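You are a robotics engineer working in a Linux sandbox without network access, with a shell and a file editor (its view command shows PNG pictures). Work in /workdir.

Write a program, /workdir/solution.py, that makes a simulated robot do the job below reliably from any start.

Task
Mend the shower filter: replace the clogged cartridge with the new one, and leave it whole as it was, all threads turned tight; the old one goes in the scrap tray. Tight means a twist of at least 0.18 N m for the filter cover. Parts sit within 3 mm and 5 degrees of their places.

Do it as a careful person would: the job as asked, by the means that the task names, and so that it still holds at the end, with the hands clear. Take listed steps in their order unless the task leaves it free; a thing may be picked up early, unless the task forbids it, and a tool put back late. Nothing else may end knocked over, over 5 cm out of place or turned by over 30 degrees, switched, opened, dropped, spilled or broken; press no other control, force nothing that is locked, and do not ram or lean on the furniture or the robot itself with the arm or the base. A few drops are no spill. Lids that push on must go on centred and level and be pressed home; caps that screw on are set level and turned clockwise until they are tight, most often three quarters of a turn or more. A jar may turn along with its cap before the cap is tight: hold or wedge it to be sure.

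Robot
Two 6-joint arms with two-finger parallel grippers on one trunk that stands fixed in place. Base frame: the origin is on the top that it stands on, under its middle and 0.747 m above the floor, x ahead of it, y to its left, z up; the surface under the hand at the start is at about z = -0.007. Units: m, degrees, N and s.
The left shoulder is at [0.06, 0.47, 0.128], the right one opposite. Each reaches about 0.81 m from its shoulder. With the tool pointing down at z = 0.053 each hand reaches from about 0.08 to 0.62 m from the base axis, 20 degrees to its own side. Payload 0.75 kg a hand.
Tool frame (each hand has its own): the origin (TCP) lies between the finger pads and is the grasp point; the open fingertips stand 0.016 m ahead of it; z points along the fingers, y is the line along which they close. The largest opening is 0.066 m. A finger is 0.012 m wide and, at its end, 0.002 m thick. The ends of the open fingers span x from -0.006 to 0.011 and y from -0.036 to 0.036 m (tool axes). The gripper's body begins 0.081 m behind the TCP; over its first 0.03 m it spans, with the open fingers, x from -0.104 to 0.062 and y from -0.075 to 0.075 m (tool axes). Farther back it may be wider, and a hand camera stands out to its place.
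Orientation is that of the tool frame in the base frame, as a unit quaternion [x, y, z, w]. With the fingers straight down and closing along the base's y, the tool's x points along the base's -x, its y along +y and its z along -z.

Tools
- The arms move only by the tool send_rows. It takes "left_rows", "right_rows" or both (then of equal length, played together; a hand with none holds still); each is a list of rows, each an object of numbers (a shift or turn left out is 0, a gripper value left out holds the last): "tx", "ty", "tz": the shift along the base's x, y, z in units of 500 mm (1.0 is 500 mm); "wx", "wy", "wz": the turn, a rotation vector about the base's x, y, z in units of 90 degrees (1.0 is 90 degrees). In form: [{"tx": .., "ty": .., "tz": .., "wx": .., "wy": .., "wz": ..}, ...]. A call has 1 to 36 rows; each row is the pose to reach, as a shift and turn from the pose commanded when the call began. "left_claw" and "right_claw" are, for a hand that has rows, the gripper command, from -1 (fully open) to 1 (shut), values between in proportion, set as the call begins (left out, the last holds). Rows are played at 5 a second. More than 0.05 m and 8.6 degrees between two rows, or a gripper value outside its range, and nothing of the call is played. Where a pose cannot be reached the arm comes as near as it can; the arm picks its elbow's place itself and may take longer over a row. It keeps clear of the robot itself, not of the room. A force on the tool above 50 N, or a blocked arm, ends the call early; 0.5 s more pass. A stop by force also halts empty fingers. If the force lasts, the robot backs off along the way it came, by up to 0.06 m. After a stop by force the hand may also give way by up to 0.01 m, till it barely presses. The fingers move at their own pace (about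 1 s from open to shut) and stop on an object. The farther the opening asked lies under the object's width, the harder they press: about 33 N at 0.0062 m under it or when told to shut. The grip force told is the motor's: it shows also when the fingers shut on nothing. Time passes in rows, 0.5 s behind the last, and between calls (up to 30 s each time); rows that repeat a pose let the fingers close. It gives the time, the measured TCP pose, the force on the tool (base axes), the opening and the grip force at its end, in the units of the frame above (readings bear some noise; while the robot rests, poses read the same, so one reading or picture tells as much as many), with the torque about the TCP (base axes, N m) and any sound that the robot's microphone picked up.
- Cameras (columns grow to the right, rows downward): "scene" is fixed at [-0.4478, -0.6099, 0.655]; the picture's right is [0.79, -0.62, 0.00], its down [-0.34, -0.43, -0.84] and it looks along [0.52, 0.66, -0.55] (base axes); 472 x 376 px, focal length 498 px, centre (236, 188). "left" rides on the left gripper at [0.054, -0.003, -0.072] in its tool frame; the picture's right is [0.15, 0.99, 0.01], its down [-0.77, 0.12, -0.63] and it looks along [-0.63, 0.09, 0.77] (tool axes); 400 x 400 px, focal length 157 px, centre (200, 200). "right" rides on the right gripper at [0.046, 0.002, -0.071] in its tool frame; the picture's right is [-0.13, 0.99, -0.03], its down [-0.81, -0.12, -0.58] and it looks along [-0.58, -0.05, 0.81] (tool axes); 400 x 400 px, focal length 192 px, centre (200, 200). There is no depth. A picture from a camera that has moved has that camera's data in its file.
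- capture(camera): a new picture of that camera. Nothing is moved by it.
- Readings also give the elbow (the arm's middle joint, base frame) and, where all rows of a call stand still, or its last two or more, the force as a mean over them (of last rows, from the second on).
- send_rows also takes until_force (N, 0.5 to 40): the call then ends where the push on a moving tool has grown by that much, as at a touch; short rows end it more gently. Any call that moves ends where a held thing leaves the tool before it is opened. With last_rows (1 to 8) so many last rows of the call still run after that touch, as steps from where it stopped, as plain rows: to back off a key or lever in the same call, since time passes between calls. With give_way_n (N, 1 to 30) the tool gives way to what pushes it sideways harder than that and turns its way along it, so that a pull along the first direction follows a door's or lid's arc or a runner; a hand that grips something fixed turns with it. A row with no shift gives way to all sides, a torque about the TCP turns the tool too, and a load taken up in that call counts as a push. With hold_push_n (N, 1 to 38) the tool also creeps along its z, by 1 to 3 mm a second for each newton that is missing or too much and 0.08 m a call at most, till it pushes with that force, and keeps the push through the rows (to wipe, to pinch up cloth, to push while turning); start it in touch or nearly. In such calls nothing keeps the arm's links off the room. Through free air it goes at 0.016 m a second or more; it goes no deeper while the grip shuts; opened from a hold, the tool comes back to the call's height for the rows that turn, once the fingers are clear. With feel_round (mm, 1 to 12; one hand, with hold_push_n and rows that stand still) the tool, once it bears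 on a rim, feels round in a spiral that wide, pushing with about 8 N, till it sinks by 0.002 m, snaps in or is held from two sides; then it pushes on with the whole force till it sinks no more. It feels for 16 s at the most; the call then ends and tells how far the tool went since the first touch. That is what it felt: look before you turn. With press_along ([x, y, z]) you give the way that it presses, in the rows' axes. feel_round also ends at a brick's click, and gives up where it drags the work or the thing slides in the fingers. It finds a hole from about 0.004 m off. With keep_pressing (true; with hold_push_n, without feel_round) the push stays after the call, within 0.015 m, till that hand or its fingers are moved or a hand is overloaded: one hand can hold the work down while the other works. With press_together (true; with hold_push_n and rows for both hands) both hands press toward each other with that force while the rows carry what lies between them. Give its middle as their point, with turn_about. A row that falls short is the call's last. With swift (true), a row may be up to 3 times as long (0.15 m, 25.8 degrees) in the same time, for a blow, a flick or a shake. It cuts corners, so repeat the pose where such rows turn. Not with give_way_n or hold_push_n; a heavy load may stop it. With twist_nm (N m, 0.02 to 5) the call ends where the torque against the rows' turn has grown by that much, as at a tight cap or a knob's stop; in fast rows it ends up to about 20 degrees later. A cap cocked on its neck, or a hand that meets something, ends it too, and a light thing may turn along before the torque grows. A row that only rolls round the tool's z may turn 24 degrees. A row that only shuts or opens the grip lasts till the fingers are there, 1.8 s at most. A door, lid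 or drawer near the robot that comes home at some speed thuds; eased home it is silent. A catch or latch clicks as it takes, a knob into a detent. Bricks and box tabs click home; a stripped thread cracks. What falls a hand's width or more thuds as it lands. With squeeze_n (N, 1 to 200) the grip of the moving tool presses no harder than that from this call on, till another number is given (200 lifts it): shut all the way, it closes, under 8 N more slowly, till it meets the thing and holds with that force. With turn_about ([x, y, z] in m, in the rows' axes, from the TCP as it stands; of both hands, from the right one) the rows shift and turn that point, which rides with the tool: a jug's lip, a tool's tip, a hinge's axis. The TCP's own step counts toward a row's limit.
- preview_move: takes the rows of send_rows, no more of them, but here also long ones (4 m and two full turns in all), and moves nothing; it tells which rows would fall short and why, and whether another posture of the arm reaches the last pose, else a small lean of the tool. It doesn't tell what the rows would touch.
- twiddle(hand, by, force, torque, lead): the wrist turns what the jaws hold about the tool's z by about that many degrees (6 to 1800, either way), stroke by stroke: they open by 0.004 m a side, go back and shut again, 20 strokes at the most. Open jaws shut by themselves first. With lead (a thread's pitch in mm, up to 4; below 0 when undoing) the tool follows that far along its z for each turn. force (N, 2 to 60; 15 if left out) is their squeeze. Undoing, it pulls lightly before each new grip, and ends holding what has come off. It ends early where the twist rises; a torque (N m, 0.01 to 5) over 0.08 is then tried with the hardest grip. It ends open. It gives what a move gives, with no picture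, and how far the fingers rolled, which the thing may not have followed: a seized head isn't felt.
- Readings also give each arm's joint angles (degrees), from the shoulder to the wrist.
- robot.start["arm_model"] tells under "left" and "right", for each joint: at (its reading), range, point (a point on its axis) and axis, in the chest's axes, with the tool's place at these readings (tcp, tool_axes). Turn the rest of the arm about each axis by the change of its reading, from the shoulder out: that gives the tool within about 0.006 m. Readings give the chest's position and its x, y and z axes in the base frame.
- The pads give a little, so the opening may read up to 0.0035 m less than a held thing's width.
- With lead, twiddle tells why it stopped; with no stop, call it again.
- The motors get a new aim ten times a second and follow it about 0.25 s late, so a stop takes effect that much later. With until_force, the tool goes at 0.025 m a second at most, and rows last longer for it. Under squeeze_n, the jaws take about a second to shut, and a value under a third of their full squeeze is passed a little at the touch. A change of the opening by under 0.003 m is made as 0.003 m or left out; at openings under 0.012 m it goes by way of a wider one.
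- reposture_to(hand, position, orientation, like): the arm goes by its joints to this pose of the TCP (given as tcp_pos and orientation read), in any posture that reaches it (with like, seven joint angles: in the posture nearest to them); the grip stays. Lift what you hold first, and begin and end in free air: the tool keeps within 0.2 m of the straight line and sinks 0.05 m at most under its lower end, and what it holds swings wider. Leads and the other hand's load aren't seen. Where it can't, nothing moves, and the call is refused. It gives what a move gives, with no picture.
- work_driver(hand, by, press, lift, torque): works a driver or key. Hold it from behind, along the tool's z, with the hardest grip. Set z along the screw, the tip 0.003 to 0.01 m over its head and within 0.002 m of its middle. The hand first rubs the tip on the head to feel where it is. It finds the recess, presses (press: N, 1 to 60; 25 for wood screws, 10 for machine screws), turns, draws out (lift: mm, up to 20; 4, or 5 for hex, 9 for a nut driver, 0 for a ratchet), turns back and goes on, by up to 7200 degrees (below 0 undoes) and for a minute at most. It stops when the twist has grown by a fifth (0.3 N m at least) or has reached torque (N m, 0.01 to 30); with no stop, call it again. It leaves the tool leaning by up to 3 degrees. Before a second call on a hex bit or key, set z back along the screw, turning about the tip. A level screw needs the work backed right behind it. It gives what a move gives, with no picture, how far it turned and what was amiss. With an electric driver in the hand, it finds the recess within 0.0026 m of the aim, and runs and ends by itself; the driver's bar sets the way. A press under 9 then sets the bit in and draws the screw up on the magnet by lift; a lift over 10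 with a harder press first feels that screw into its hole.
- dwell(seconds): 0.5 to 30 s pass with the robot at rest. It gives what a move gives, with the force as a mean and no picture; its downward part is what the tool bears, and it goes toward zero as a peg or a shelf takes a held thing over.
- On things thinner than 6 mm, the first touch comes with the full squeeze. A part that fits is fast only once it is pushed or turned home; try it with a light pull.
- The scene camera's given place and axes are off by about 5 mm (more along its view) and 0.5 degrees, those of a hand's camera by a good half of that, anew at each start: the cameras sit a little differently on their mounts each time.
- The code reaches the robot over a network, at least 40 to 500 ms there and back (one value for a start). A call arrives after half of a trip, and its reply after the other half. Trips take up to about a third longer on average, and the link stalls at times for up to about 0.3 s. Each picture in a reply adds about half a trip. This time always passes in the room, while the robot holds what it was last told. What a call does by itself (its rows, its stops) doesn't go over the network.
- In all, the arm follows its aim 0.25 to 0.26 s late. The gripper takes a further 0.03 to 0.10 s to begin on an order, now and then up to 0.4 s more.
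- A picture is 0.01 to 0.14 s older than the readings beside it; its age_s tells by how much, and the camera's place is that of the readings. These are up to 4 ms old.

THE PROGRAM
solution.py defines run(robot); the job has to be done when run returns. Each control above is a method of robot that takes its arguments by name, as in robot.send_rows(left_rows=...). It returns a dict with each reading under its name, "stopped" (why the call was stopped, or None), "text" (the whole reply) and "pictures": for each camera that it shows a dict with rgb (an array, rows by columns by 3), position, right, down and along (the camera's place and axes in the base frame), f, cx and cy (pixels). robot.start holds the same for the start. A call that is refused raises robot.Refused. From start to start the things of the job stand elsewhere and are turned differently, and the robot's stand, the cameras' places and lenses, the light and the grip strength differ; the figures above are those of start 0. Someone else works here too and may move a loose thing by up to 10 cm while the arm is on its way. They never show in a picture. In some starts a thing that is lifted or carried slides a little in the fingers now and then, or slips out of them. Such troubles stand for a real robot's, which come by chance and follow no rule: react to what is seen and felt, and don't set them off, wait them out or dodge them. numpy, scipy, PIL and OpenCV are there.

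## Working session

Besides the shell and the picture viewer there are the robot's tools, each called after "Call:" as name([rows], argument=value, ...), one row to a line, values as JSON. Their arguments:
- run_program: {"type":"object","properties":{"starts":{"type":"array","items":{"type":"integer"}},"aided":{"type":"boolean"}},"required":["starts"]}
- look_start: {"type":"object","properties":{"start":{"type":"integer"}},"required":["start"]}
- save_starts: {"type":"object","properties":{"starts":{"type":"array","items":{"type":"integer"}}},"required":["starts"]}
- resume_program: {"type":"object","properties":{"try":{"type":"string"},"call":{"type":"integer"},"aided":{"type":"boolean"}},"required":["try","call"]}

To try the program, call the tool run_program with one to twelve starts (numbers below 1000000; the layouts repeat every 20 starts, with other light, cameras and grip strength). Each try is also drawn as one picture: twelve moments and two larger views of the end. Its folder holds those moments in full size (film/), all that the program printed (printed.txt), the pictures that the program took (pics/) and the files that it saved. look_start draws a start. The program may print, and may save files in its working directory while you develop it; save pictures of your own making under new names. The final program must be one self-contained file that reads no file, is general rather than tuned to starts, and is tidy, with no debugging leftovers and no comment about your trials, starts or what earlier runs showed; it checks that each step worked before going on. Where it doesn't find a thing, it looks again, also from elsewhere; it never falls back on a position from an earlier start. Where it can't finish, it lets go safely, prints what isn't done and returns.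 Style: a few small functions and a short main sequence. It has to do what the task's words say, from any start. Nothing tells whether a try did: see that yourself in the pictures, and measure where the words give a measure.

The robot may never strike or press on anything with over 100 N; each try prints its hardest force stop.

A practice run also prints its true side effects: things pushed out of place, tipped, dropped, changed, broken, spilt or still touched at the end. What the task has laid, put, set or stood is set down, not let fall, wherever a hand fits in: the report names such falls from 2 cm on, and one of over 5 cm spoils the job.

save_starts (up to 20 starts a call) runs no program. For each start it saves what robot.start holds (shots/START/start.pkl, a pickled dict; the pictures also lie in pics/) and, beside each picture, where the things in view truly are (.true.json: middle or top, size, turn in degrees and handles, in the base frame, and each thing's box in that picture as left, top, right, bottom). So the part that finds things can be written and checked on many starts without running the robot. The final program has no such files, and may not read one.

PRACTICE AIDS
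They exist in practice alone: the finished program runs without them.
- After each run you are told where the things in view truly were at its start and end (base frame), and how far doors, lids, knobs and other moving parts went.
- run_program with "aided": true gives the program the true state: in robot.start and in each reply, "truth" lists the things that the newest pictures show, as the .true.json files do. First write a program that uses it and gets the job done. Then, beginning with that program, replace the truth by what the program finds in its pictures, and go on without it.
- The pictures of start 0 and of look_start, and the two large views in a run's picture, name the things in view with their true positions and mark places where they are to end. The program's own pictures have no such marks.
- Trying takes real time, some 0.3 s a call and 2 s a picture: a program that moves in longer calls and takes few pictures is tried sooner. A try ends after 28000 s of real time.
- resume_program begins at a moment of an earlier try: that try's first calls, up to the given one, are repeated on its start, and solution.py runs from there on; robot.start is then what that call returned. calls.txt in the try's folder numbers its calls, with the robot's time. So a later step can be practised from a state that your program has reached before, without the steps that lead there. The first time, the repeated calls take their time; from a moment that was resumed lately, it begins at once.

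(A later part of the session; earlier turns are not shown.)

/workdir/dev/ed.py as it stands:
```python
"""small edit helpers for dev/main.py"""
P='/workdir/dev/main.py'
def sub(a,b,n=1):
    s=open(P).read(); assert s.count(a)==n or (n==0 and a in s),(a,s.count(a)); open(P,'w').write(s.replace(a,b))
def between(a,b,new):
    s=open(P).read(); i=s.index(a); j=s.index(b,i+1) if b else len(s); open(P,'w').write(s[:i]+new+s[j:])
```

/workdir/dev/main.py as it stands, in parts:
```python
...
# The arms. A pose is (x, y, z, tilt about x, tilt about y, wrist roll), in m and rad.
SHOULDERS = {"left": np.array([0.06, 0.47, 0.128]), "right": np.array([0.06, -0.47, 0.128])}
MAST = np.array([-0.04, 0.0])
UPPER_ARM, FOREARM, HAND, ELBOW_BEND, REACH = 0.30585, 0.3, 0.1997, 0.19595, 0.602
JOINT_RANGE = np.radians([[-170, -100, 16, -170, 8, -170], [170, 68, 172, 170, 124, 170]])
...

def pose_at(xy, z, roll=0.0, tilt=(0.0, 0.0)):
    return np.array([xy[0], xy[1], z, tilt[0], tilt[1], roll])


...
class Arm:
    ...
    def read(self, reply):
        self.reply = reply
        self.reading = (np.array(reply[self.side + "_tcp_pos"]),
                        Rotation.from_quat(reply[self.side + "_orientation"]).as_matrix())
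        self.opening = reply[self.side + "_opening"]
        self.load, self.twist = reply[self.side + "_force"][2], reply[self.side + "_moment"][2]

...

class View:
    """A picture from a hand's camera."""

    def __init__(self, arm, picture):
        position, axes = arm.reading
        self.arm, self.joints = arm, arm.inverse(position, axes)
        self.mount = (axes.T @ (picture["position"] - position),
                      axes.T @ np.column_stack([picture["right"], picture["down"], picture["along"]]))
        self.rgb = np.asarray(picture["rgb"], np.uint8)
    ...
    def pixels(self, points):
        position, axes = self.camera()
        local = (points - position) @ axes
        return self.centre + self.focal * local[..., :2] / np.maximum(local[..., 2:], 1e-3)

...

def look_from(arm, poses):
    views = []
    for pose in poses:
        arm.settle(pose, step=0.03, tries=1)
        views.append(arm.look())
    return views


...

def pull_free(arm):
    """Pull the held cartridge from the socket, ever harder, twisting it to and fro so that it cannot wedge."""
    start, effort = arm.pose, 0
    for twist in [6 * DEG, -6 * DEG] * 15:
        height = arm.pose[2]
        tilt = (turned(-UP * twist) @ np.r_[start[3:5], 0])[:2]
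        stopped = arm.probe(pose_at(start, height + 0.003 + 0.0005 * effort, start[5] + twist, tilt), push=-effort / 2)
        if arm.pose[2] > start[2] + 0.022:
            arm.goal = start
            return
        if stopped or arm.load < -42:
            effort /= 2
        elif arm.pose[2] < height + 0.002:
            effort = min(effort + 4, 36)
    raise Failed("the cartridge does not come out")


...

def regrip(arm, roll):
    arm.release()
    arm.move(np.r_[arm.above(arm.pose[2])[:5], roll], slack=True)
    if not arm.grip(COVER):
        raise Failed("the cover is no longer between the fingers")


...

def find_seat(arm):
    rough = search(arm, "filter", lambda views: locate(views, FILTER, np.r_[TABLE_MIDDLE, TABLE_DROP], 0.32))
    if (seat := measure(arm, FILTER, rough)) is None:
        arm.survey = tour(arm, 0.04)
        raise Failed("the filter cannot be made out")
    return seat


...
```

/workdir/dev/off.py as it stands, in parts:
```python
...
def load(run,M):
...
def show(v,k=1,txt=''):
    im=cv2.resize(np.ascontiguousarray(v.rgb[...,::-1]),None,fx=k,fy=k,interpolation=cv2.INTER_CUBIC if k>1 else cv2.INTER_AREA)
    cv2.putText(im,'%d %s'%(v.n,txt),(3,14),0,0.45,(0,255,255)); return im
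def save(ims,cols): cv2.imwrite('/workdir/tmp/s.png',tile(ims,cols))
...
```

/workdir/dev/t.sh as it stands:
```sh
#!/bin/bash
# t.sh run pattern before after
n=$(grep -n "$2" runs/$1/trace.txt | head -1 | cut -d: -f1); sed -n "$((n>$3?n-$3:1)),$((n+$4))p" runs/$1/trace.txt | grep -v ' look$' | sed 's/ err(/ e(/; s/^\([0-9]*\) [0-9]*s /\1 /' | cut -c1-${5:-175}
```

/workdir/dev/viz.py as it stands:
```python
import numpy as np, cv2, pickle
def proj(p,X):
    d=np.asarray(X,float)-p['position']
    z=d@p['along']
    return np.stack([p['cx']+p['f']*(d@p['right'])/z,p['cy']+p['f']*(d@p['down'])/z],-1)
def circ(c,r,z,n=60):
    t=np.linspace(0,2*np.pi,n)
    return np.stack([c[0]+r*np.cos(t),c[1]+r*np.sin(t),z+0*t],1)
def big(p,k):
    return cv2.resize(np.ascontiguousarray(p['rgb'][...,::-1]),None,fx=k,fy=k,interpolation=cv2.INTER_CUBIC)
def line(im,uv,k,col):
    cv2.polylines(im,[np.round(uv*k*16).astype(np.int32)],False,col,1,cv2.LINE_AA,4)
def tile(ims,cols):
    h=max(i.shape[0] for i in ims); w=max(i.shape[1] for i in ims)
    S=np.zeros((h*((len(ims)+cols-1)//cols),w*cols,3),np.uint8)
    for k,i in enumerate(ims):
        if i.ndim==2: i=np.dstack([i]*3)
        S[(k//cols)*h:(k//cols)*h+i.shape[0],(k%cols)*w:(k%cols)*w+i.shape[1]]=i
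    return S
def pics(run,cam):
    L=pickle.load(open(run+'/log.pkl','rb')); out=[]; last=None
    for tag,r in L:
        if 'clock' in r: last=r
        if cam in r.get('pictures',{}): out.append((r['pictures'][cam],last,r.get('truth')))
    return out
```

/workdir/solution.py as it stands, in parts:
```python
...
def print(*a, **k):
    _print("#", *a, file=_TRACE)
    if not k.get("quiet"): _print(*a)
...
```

Call:
run_program(starts=[110,93,94,95,97,100,101,102,103,116,117,119], aided=true)

```text
start 110: the program ran to its end; ended at 598 s after 301 calls; force stops 0; side effects: none; picture: runs/037_start110/film.png
truly, at the start (base frame, m): new cartridge middle [0.144, -0.184, 0.041], turned 28.0 degrees; filter cover middle [0.114, -0.077, 0.089], turned -42.0 degrees; clogged cartridge middle [0.114, -0.077, 0.08], turned -97.0 degrees; scrap top [0.203, 0.218, -0.004], turned -94.0 degrees; leaflet middle [0.333, -0.147, 0.126], turned -99.0 degrees; scrap tray middle [0.203, 0.218, 0.009], turned -94.0 degrees; cross handle middle [0.219, -0.559, 0.001], turned -60.0 degrees
truly, at the end (base frame, m): new cartridge middle [0.114, -0.077, 0.08], turned -158.0 degrees; filter cover middle [0.114, -0.077, 0.088], turned 83.0 degrees; clogged cartridge middle [0.202, 0.217, 0.045], turned -60.0 degrees; scrap top [0.204, 0.217, -0.004], turned -94.0 degrees; leaflet middle [0.333, -0.147, 0.126], turned -99.0 degrees; scrap tray middle [0.204, 0.217, 0.009], turned -94.0 degrees; cross handle middle [0.219, -0.559, 0.001], turned -60.0 degrees
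Done: the new cartridge is in, the cover is tight and the old cartridge is in the tray.

start 93: the program ran to its end; ended at 624 s after 308 calls; force stops 0; side effects: none; picture: runs/037_start93/film.png
truly, at the start (base frame, m): new cartridge middle [0.174, -0.028, 0.048], turned -15.0 degrees; filter cover middle [0.108, -0.077, 0.098], turned -84.0 degrees; clogged cartridge middle [0.108, -0.077, 0.089], turned -84.0 degrees; scrap top [0.127, 0.216, 0.001], turned -86.0 degrees; leaflet middle [0.394, -0.118, 0.138], turned -87.0 degrees; scrap tray middle [0.127, 0.216, 0.012], turned -86.0 degrees; cross handle middle [0.338, -0.508, 0.006], turned -19.0 degrees
truly, at the end (base frame, m): new cartridge middle [0.108, -0.077, 0.089], turned -140.0 degrees; filter cover middle [0.108, -0.077, 0.098], turned -19.0 degrees; clogged cartridge middle [0.127, 0.208, 0.052], turned -65.0 degrees; scrap top [0.127, 0.216, 0.001], turned -86.0 degrees; cross handle middle [0.338, -0.508, 0.006], turned -19.0 degrees; scrap tray middle [0.127, 0.216, 0.012], turned -86.0 degrees; leaflet middle [0.394, -0.118, 0.138], turned -87.0 degrees; tape measure middle [0.483, -0.559, 0.031], turned -142.0 degrees
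Done: the new cartridge is in, the cover is tight and the old cartridge is in the tray.

start 94: the program ran to its end; ended at 552 s after 313 calls; force stops 0; side effects: none; picture: runs/037_start94/film.png
truly, at the start (base frame, m): new cartridge middle [0.323, -0.209, 0.039], turned -47.0 degrees; filter cover middle [0.175, -0.022, 0.084], turned -95.0 degrees; clogged cartridge middle [0.175, -0.022, 0.076], turned -95.0 degrees; scrap top [0.279, 0.247, -0.003], turned -90.0 degrees; leaflet middle [0.507, 0.084, 0.129], turned -94.0 degrees; scrap tray middle [0.279, 0.247, 0.01], turned -90.0 degrees; cross handle middle [0.284, -0.369, 0.002], turned -31.0 degrees
truly, at the end (base frame, m): new cartridge middle [0.176, -0.022, 0.076], turned -136.0 degrees; filter cover middle [0.175, -0.022, 0.084], turned 111.0 degrees; clogged cartridge middle [0.283, 0.246, 0.043], turned -63.0 degrees; scrap top [0.279, 0.247, -0.003], turned -90.0 degrees; cross handle middle [0.284, -0.369, 0.002], turned -31.0 degrees; scrap tray middle [0.279, 0.247, 0.01], turned -90.0 degrees; tape measure middle [0.468, -0.56, 0.024], turned -63.0 degrees
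Done: the new cartridge is in, the cover is tight and the old cartridge is in the tray.

start 95: the program ran to its end; ended at 584 s after 338 calls; force stops 0; side effects: none; picture: runs/037_start95/film.png
truly, at the start (base frame, m): new cartridge middle [0.103, -0.263, 0.04], turned 28.0 degrees; filter cover middle [0.162, -0.04, 0.088], turned -87.0 degrees; clogged cartridge middle [0.162, -0.04, 0.079], turned -87.0 degrees; scrap top [0.195, 0.272, -0.005], turned -103.0 degrees; leaflet middle [0.471, 0.086, 0.125], turned -79.0 degrees; scrap tray middle [0.195, 0.272, 0.007], turned -103.0 degrees; cross handle middle [0.275, -0.433, 0.0], turned 16.0 degrees
truly, at the end (base frame, m): new cartridge middle [0.162, -0.041, 0.079], turned -94.0 degrees; filter cover middle [0.162, -0.04, 0.088], turned 40.0 degrees; clogged cartridge middle [0.196, 0.27, 0.044], turned -64.0 degrees; scrap top [0.195, 0.272, -0.005], turned -103.0 degrees; cross handle middle [0.275, -0.433, 0.0], turned 16.0 degrees; scrap tray middle [0.195, 0.272, 0.007], turned -103.0 degrees; leaflet middle [0.471, 0.086, 0.125], turned -79.0 degrees
Done: the new cartridge is in, the cover is tight and the old cartridge is in the tray.

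start 97: the program ran to its end; ended at 618 s after 324 calls; force stops 1, the hardest at 50 N; side effects: none; picture: runs/037_start97/film.png
truly, at the start (base frame, m): new cartridge middle [0.267, -0.168, 0.042], turned 5.0 degrees; filter cover middle [0.151, -0.135, 0.092], turned -78.0 degrees; clogged cartridge middle [0.151, -0.135, 0.083], turned -78.0 degrees; scrap top [0.13, 0.18, -0.005], turned -71.0 degrees; leaflet middle [0.435, -0.19, 0.123], turned -81.0 degrees; cross handle middle [0.411, -0.492, 0.0], turned -4.0 degrees; scrap tray middle [0.13, 0.18, 0.007], turned -71.0 degrees
truly, at the end (base frame, m): new cartridge middle [0.151, -0.134, 0.083], turned -114.0 degrees; filter cover middle [0.151, -0.135, 0.092], turned -119.0 degrees; clogged cartridge middle [0.132, 0.179, 0.046], turned -49.0 degrees; scrap top [0.13, 0.18, -0.005], turned -71.0 degrees; leaflet middle [0.435, -0.19, 0.123], turned -81.0 degrees; scrap tray middle [0.13, 0.18, 0.007], turned -71.0 degrees; cross handle middle [0.411, -0.492, 0.0], turned -4.0 degrees
Done: the new cartridge is in, the cover is tight and the old cartridge is in the tray.

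start 100: the program ran to its end; ended at 574 s after 330 calls; force stops 0; side effects: none; picture: runs/037_start100/film.png
truly, at the start (base frame, m): new cartridge middle [0.019, -0.307, 0.046], turned 38.0 degrees; filter cover middle [0.1, -0.052, 0.1], turned 127.0 degrees; clogged cartridge middle [0.1, -0.052, 0.089], turned -91.0 degrees; scrap top [0.148, 0.252, -0.003], turned -92.0 degrees; cross handle middle [0.193, -0.467, 0.002], turned -17.0 degrees; scrap tray middle [0.148, 0.252, 0.01], turned -92.0 degrees
truly, at the end (base frame, m): new cartridge middle [0.1, -0.053, 0.089], turned -42.0 degrees; filter cover middle [0.1, -0.052, 0.098], turned -35.0 degrees; clogged cartridge middle [0.146, 0.247, 0.05], turned -70.0 degrees; scrap top [0.149, 0.25, -0.003], turned -92.0 degrees; cross handle middle [0.193, -0.467, 0.002], turned -17.0 degrees; scrap tray middle [0.149, 0.25, 0.01], turned -92.0 degrees; leaflet middle [0.391, 0.072, 0.121], turned -109.0 degrees
Done: the new cartridge is in, the cover is tight and the old cartridge is in the tray.

start 101: the program ran to its end; ended at 624 s after 347 calls; force stops 0; side effects: none; picture: runs/037_start101/film.png
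truly, at the start (base frame, m): new cartridge middle [0.169, -0.316, 0.052], turned -59.0 degrees; filter cover middle [0.149, -0.089, 0.106], turned 10.0 degrees; clogged cartridge middle [0.149, -0.089, 0.096], turned -92.0 degrees; scrap top [0.227, 0.209, 0.002], turned -86.0 degrees; cross handle middle [0.29, -0.434, 0.008], turned -19.0 degrees; leaflet middle [0.432, -0.1, 0.136], turned -95.0 degrees; scrap tray middle [0.227, 0.209, 0.014], turned -86.0 degrees
truly, at the end (base frame, m): new cartridge middle [0.15, -0.089, 0.096], turned -113.0 degrees; filter cover middle [0.149, -0.089, 0.105], turned 76.0 degrees; clogged cartridge middle [0.228, 0.203, 0.056], turned -53.0 degrees; scrap top [0.227, 0.209, 0.002], turned -86.0 degrees; cross handle middle [0.29, -0.434, 0.008], turned -19.0 degrees; scrap tray middle [0.227, 0.209, 0.014], turned -86.0 degrees; leaflet middle [0.432, -0.1, 0.136], turned -95.0 degrees
Done: the new cartridge is in, the cover is tight and the old cartridge is in the tray.

start 102: the program ran to its end; ended at 564 s after 329 calls; force stops 0; side effects: none; picture: runs/037_start102/film.png
truly, at the start (base frame, m): new cartridge middle [0.114, -0.236, 0.051], turned -32.0 degrees; filter cover middle [0.187, -0.073, 0.101], turned 29.0 degrees; clogged cartridge middle [0.187, -0.073, 0.092], turned -77.0 degrees; scrap top [0.167, 0.228, 0.004], turned -65.0 degrees; leaflet middle [0.486, -0.126, 0.124], turned -83.0 degrees; cross handle middle [0.389, -0.41, 0.009], turned 47.0 degrees; scrap tray middle [0.167, 0.228, 0.016], turned -65.0 degrees
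truly, at the end (base frame, m): new cartridge middle [0.187, -0.074, 0.092], turned -154.0 degrees; filter cover middle [0.187, -0.073, 0.1], turned -68.0 degrees; clogged cartridge middle [0.163, 0.227, 0.055], turned -59.0 degrees; scrap top [0.167, 0.228, 0.004], turned -65.0 degrees; scrap tray middle [0.167, 0.228, 0.016], turned -65.0 degrees; cross handle middle [0.389, -0.41, 0.009], turned 47.0 degrees; leaflet middle [0.486, -0.126, 0.124], turned -83.0 degrees
Trying again: the right hand met something or lost what it held.
Done: the new cartridge is in, the cover is tight and the old cartridge is in the tray.

start 103: the program ran to its end; ended at 592 s after 326 calls; force stops 0; side effects: none; picture: runs/037_start103/film.png
truly, at the start (base frame, m): new cartridge middle [0.175, -0.089, 0.048], turned 49.0 degrees; filter cover middle [0.093, -0.153, 0.1], turned -98.0 degrees; clogged cartridge middle [0.093, -0.153, 0.091], turned -98.0 degrees; scrap top [0.202, 0.115, -0.002], turned -107.0 degrees; leaflet middle [0.375, -0.163, 0.134], turned -91.0 degrees; cross handle middle [0.237, -0.541, 0.003], turned -19.0 degrees
truly, at the end (base frame, m): new cartridge middle [0.093, -0.153, 0.091], turned 2.0 degrees; filter cover middle [0.093, -0.153, 0.1], turned 142.0 degrees; clogged cartridge middle [0.192, 0.117, 0.052], turned -50.0 degrees; scrap top [0.202, 0.115, -0.002], turned -107.0 degrees; leaflet middle [0.375, -0.163, 0.134], turned -91.0 degrees; cross handle middle [0.237, -0.541, 0.003], turned -19.0 degrees; scrap tray middle [0.202, 0.115, 0.011], turned -107.0 degrees
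Done: the new cartridge is in, the cover is tight and the old cartridge is in the tray.

start 116: the program ran to its end; ended at 576 s after 309 calls; force stops 0; side effects: none; picture: runs/037_start116/film.png
truly, at the start (base frame, m): new cartridge middle [0.288, -0.201, 0.044], turned -17.0 degrees; filter cover middle [0.176, -0.211, 0.09], turned -14.0 degrees; clogged cartridge middle [0.176, -0.211, 0.081], turned -102.0 degrees; scrap top [0.312, 0.051, 0.001], turned -87.0 degrees; leaflet middle [0.461, -0.343, 0.137], turned -94.0 degrees; cross handle middle [0.27, -0.645, 0.006], turned 6.0 degrees
truly, at the end (base frame, m): new cartridge middle [0.176, -0.211, 0.081], turned -91.0 degrees; filter cover middle [0.176, -0.211, 0.09], turned 3.0 degrees; clogged cartridge middle [0.31, 0.049, 0.048], turned -37.0 degrees; scrap top [0.312, 0.051, 0.001], turned -87.0 degrees; leaflet middle [0.461, -0.343, 0.137], turned -94.0 degrees; cross handle middle [0.27, -0.645, 0.006], turned 6.0 degrees
Done: the new cartridge is in, the cover is tight and the old cartridge is in the tray.

start 117: the program ran to its end; ended at 642 s after 347 calls; force stops 0; side effects: none; picture: runs/037_start117/film.png
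truly, at the start (base frame, m): new cartridge middle [0.267, -0.168, 0.042], turned 5.0 degrees; filter cover middle [0.151, -0.135, 0.092], turned -78.0 degrees; clogged cartridge middle [0.151, -0.135, 0.083], turned -78.0 degrees; scrap top [0.13, 0.18, -0.005], turned -71.0 degrees; leaflet middle [0.435, -0.19, 0.123], turned -81.0 degrees; cross handle middle [0.411, -0.493, 0.0], turned -4.0 degrees; scrap tray middle [0.13, 0.18, 0.007], turned -71.0 degrees
truly, at the end (base frame, m): new cartridge middle [0.151, -0.135, 0.083], turned -111.0 degrees; filter cover middle [0.151, -0.135, 0.092], turned 34.0 degrees; clogged cartridge middle [0.129, 0.184, 0.046], turned -47.0 degrees; scrap top [0.13, 0.18, -0.005], turned -71.0 degrees; leaflet middle [0.435, -0.19, 0.123], turned -81.0 degrees; scrap tray middle [0.13, 0.18, 0.007], turned -71.0 degrees; cross handle middle [0.411, -0.493, 0.0], turned -4.0 degrees
Done: the new cartridge is in, the cover is tight and the old cartridge is in the tray.

start 119: the program ran to its end; ended at 608 s after 340 calls; force stops 0; side effects: none; picture: runs/037_start119/film.png
truly, at the start (base frame, m): new cartridge middle [-0.001, -0.187, 0.04], turned -84.0 degrees; filter cover middle [0.112, -0.117, 0.085], turned -90.0 degrees; clogged cartridge middle [0.112, -0.117, 0.077], turned -90.0 degrees; scrap top [0.176, 0.17, -0.002], turned -84.0 degrees; leaflet middle [0.316, -0.243, 0.134], turned -90.0 degrees; cross handle middle [0.296, -0.519, 0.003], turned 11.0 degrees; scrap tray middle [0.176, 0.17, 0.01], turned -84.0 degrees
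truly, at the end (base frame, m): new cartridge middle [0.112, -0.118, 0.077], turned 128.0 degrees; filter cover middle [0.112, -0.117, 0.085], turned -134.0 degrees; clogged cartridge middle [0.174, 0.167, 0.044], turned -56.0 degrees; scrap top [0.177, 0.169, -0.002], turned -84.0 degrees; leaflet middle [0.316, -0.243, 0.134], turned -90.0 degrees; cross handle middle [0.296, -0.519, 0.003], turned 11.0 degrees; scrap tray middle [0.177, 0.169, 0.01], turned -84.0 degrees
Done: the new cartridge is in, the cover is tight and the old cartridge is in the tray.
```

```bash
cd /workdir && dev/t.sh 037_start102 "Trying again" 5 2 250; cat > tmp/c.py <<'E'
import sys,re; sys.path.insert(0,'dev')
from off import *; import main as M
V=load('037_start110',M)
c=np.array(V[0].truth['leaf']['centre'])
best=sorted(V[:22],key=lambda v:np.linalg.norm(v.pixels(c)-[200,110]))[:2]
save([show(v,1.5) for v in best],2)
E
python3 tmp/c.py
```

```text
# locate new cartridge 1 0.04 [ 122.  -238.5  103.7] 0.93
186 r w/pick/take/take_standing/settle/probe at(122.5,-238.7,74.6 r-30) e(-0.0,0.3,1.0,-0.0,-0.1,0.2) F(1,0,4) Mz-0.06 op66.0
187 r /seat_new/pick/take/take_standing/grip at(122.6,-238.5,74.1 r-30) e(0.1,0.5,0.5,0.1,-0.1,0.3) F(1,0,4) Mz-0.04 op39.1
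188 r anchor moved [-0.  0.  0.] 
189 r attempt/seat_new/pick/lift/probe at(122.1,-238.9,134.5 r-30) e(-0.4,0.1,-121.2,-0.3,-0.2,0.2) F(-1,-3,-0) Mz0.02 op0.0 new(118,-242,51 y-31 t0) STOP stopped in row 11 (right hand): the held thing left the tool; the commanded pose is now the mea
# Trying again: the right hand met something or lost what it held.
190 r attempt/let_go/release/probe at(122.1,-238.9,134.5 r-30) e(0.0,0.0,0.0,0.0,0.0,0.0) F(-1,-1,-0) Mz0.07 op0.0
191 r attempt/let_go/release at(122.1,-238.9,134.5 r-30) e(0.0,0.0,0.0,0.0,0.0,0.0) F(0,-2,-0) Mz0.00 op65.4
```

View /workdir/runs/037_start110/film.png

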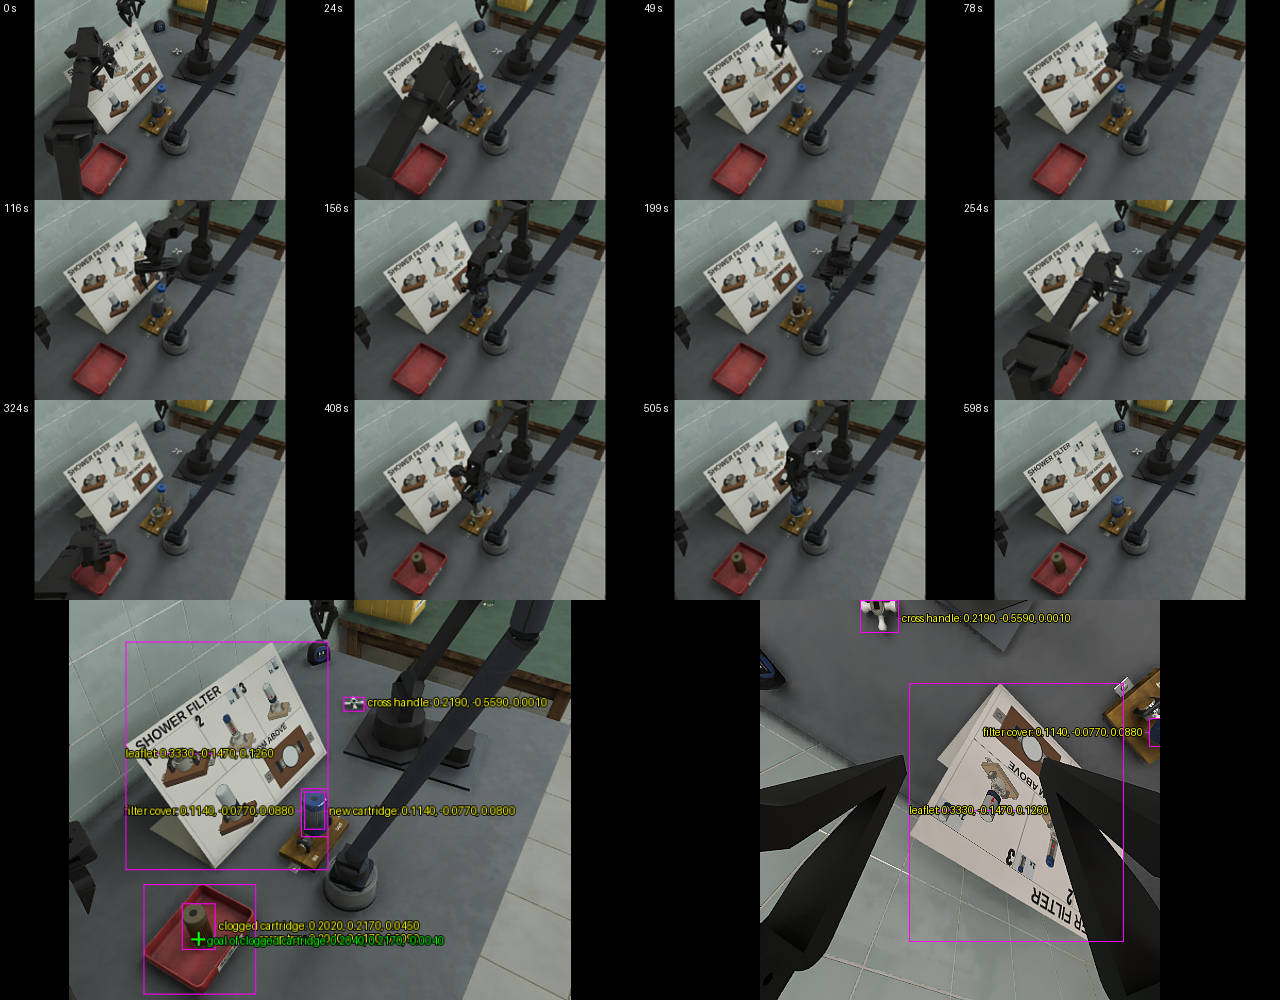

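```bash
cd /workdir && python3 - <<'E'
import sys; sys.path.insert(0,'dev')
from ed import *
sub('''def pose_at(xy''','''# ---- Moving ----

def pose_at(xy''')
sub('''class View:''','''# ---- Seeing ----

class View:''')
sub('''def look_from(arm''','''# ---- Looking about ----

def look_from(arm''')
sub('''def pull_free(arm''','''# ---- Taking and putting ----

def pull_free(arm''')
sub('''def regrip(arm''','''# ---- The cover's thread ----

def regrip(arm''')
sub('''def find_seat(arm''','''# ---- The steps of the job ----

def find_seat(arm''')
sub('''SHOULDERS = {"left": np.array([0.06, 0.47, 0.128]), "right": np.array([0.06, -0.47, 0.128])}
MAST = np.array([-0.04, 0.0])
''','''SHOULDERS = {"left": np.array([0.06, 0.47, 0.128]), "right": np.array([0.06, -0.47, 0.128])}
MAST = np.array([-0.04, 0.0])  # the robot's own pole between the arms
''')
import ast,collections
s=open('dev/main.py').read(); t=ast.parse(s)
print([ (i+1,len(l)) for i,l in enumerate(s.split('\n')) if len(l)>120], s.count('\n'))
used=collections.Counter([n.id for n in ast.walk(t) if isinstance(n,ast.Name) and isinstance(n.ctx,ast.Load)]+[n.attr for n in ast.walk(t) if isinstance(n,ast.Attribute) and isinstance(n.ctx,ast.Load)])
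print([n.name for n in ast.walk(t) if isinstance(n,(ast.FunctionDef,ast.ClassDef)) and not used[n.name]],[n.id for n in ast.walk(t) if isinstance(n,ast.Name) and not used[n.id] and n.id!='_'])
for f in ast.walk(t):
    if isinstance(f,ast.FunctionDef):
        loads={n.id for n in ast.walk(f) if isinstance(n,ast.Name) and isinstance(n.ctx,ast.Load)}
        un=[a.arg for a in f.args.args if a.arg not in loads]+[n.id for n in ast.walk(f) if isinstance(n,ast.Name) and n.id not in loads and n.id!='_']
        if un: print(f.name,un)
print(max((f.end_lineno-f.lineno+1,f.name) for f in ast.walk(t) if isinstance(f,ast.FunctionDef)))
E
cp dev/main.py solution.py; sed -n '/^def take_off/,/^def seat_new/p' solution.py
```

```text
[(199, 121), (379, 121)] 847
['run', '__init__', '__init__'] []
(21, 'run')
def take_off(arm, seat):
    """Unscrew and lift the gripped cover. If it drops back, it catches on the neck until it is turned in a little."""
    unscrew(arm, seat)
    try:
        lift(arm, COVER, seat)
    except Failed:
        let_go(arm)
        if grip_cover(arm, seat, 0):
            arm.probe(pose_at(seat, arm.pose[2], 90 * DEG), turn=4 * DEG, twist_nm=0.2)
        raise


# ---- The steps of the job ----

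def find_seat(arm):
    rough = search(arm, "filter", lambda views: locate(views, FILTER, np.r_[TABLE_MIDDLE, TABLE_DROP], 0.32))
    if (seat := measure(arm, FILTER, rough)) is None:
        arm.survey = tour(arm, 0.04)
        raise Failed("the filter cannot be made out")
    return seat


def remove_cover(arm, seat):
    """Unscrew the cover and stand it on the table; tells where its top is."""
    place = parking_place(arm, arm.survey, seat)
    top = np.r_[place[:2], seat[2] - COVER_DROP]
    if grip_cover(arm, seat, STROKE):
        take_off(arm, seat)
        put(arm, COVER, pose_at(top, top[2] - GRASP_DEPTH, clearest_roll(arm, arm.survey, place)))
    elif not arm.holds(OLD):
        raise Failed("the fingers missed the cover")
    arm.release()
    return top


def put_in_tray(arm, grasp, tray, seat):
    """Set the old cartridge in the tray the way up that it was taken; tells where the tray is by then."""
    lean, high, low = np.linalg.norm(grasp[3:5]), seat[2] + CARRY_RISE, seat[2] - CARTRIDGE_DROP - GRASP_DEPTH
    as_taken = (lean, arm.inward * lean, grasp[5])
    views = look_past(arm, tray, high)
    arm.move(arm.leaning(tray, high, *as_taken))
    if (tray := locate_tray(views, seat, tray, 0.2)) is None:
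        raise Failed("the tray is not to be seen")
    put(arm, OLD, arm.leaning(tray, min(low, grasp[2]), *as_taken))
    arm.release()
    arm.move(arm.above(high), step=0.015)
    return tray


def scrap_old(arm, seat):
    """Pull the clogged cartridge and set it in the tray, where it must then hide some of the red floor."""
    tray = search(arm, "tray", lambda views: locate_tray(views, seat, seat + [0, 0.25, 0], 0.35))
    with suppress(Missing):
        grasp = pick(arm, OLD, [measure(arm, OLD, seat)], seat)
        tray = put_in_tray(arm, grasp, tray, seat)
    views = look_from(arm, [arm.leaning(tray, seat[2] + CARRY_RISE, arm.lean_at(np.r_[tray[:2], seat[2]]))])
    floor = level_grid(tray, 0.045, 0.003)
    if share(views, floor, is_red)[gap(floor, tray) < 0.045].mean() > 0.98:
        raise Failed("the old cartridge is not in the tray")


def seat_new(arm, seat):
```

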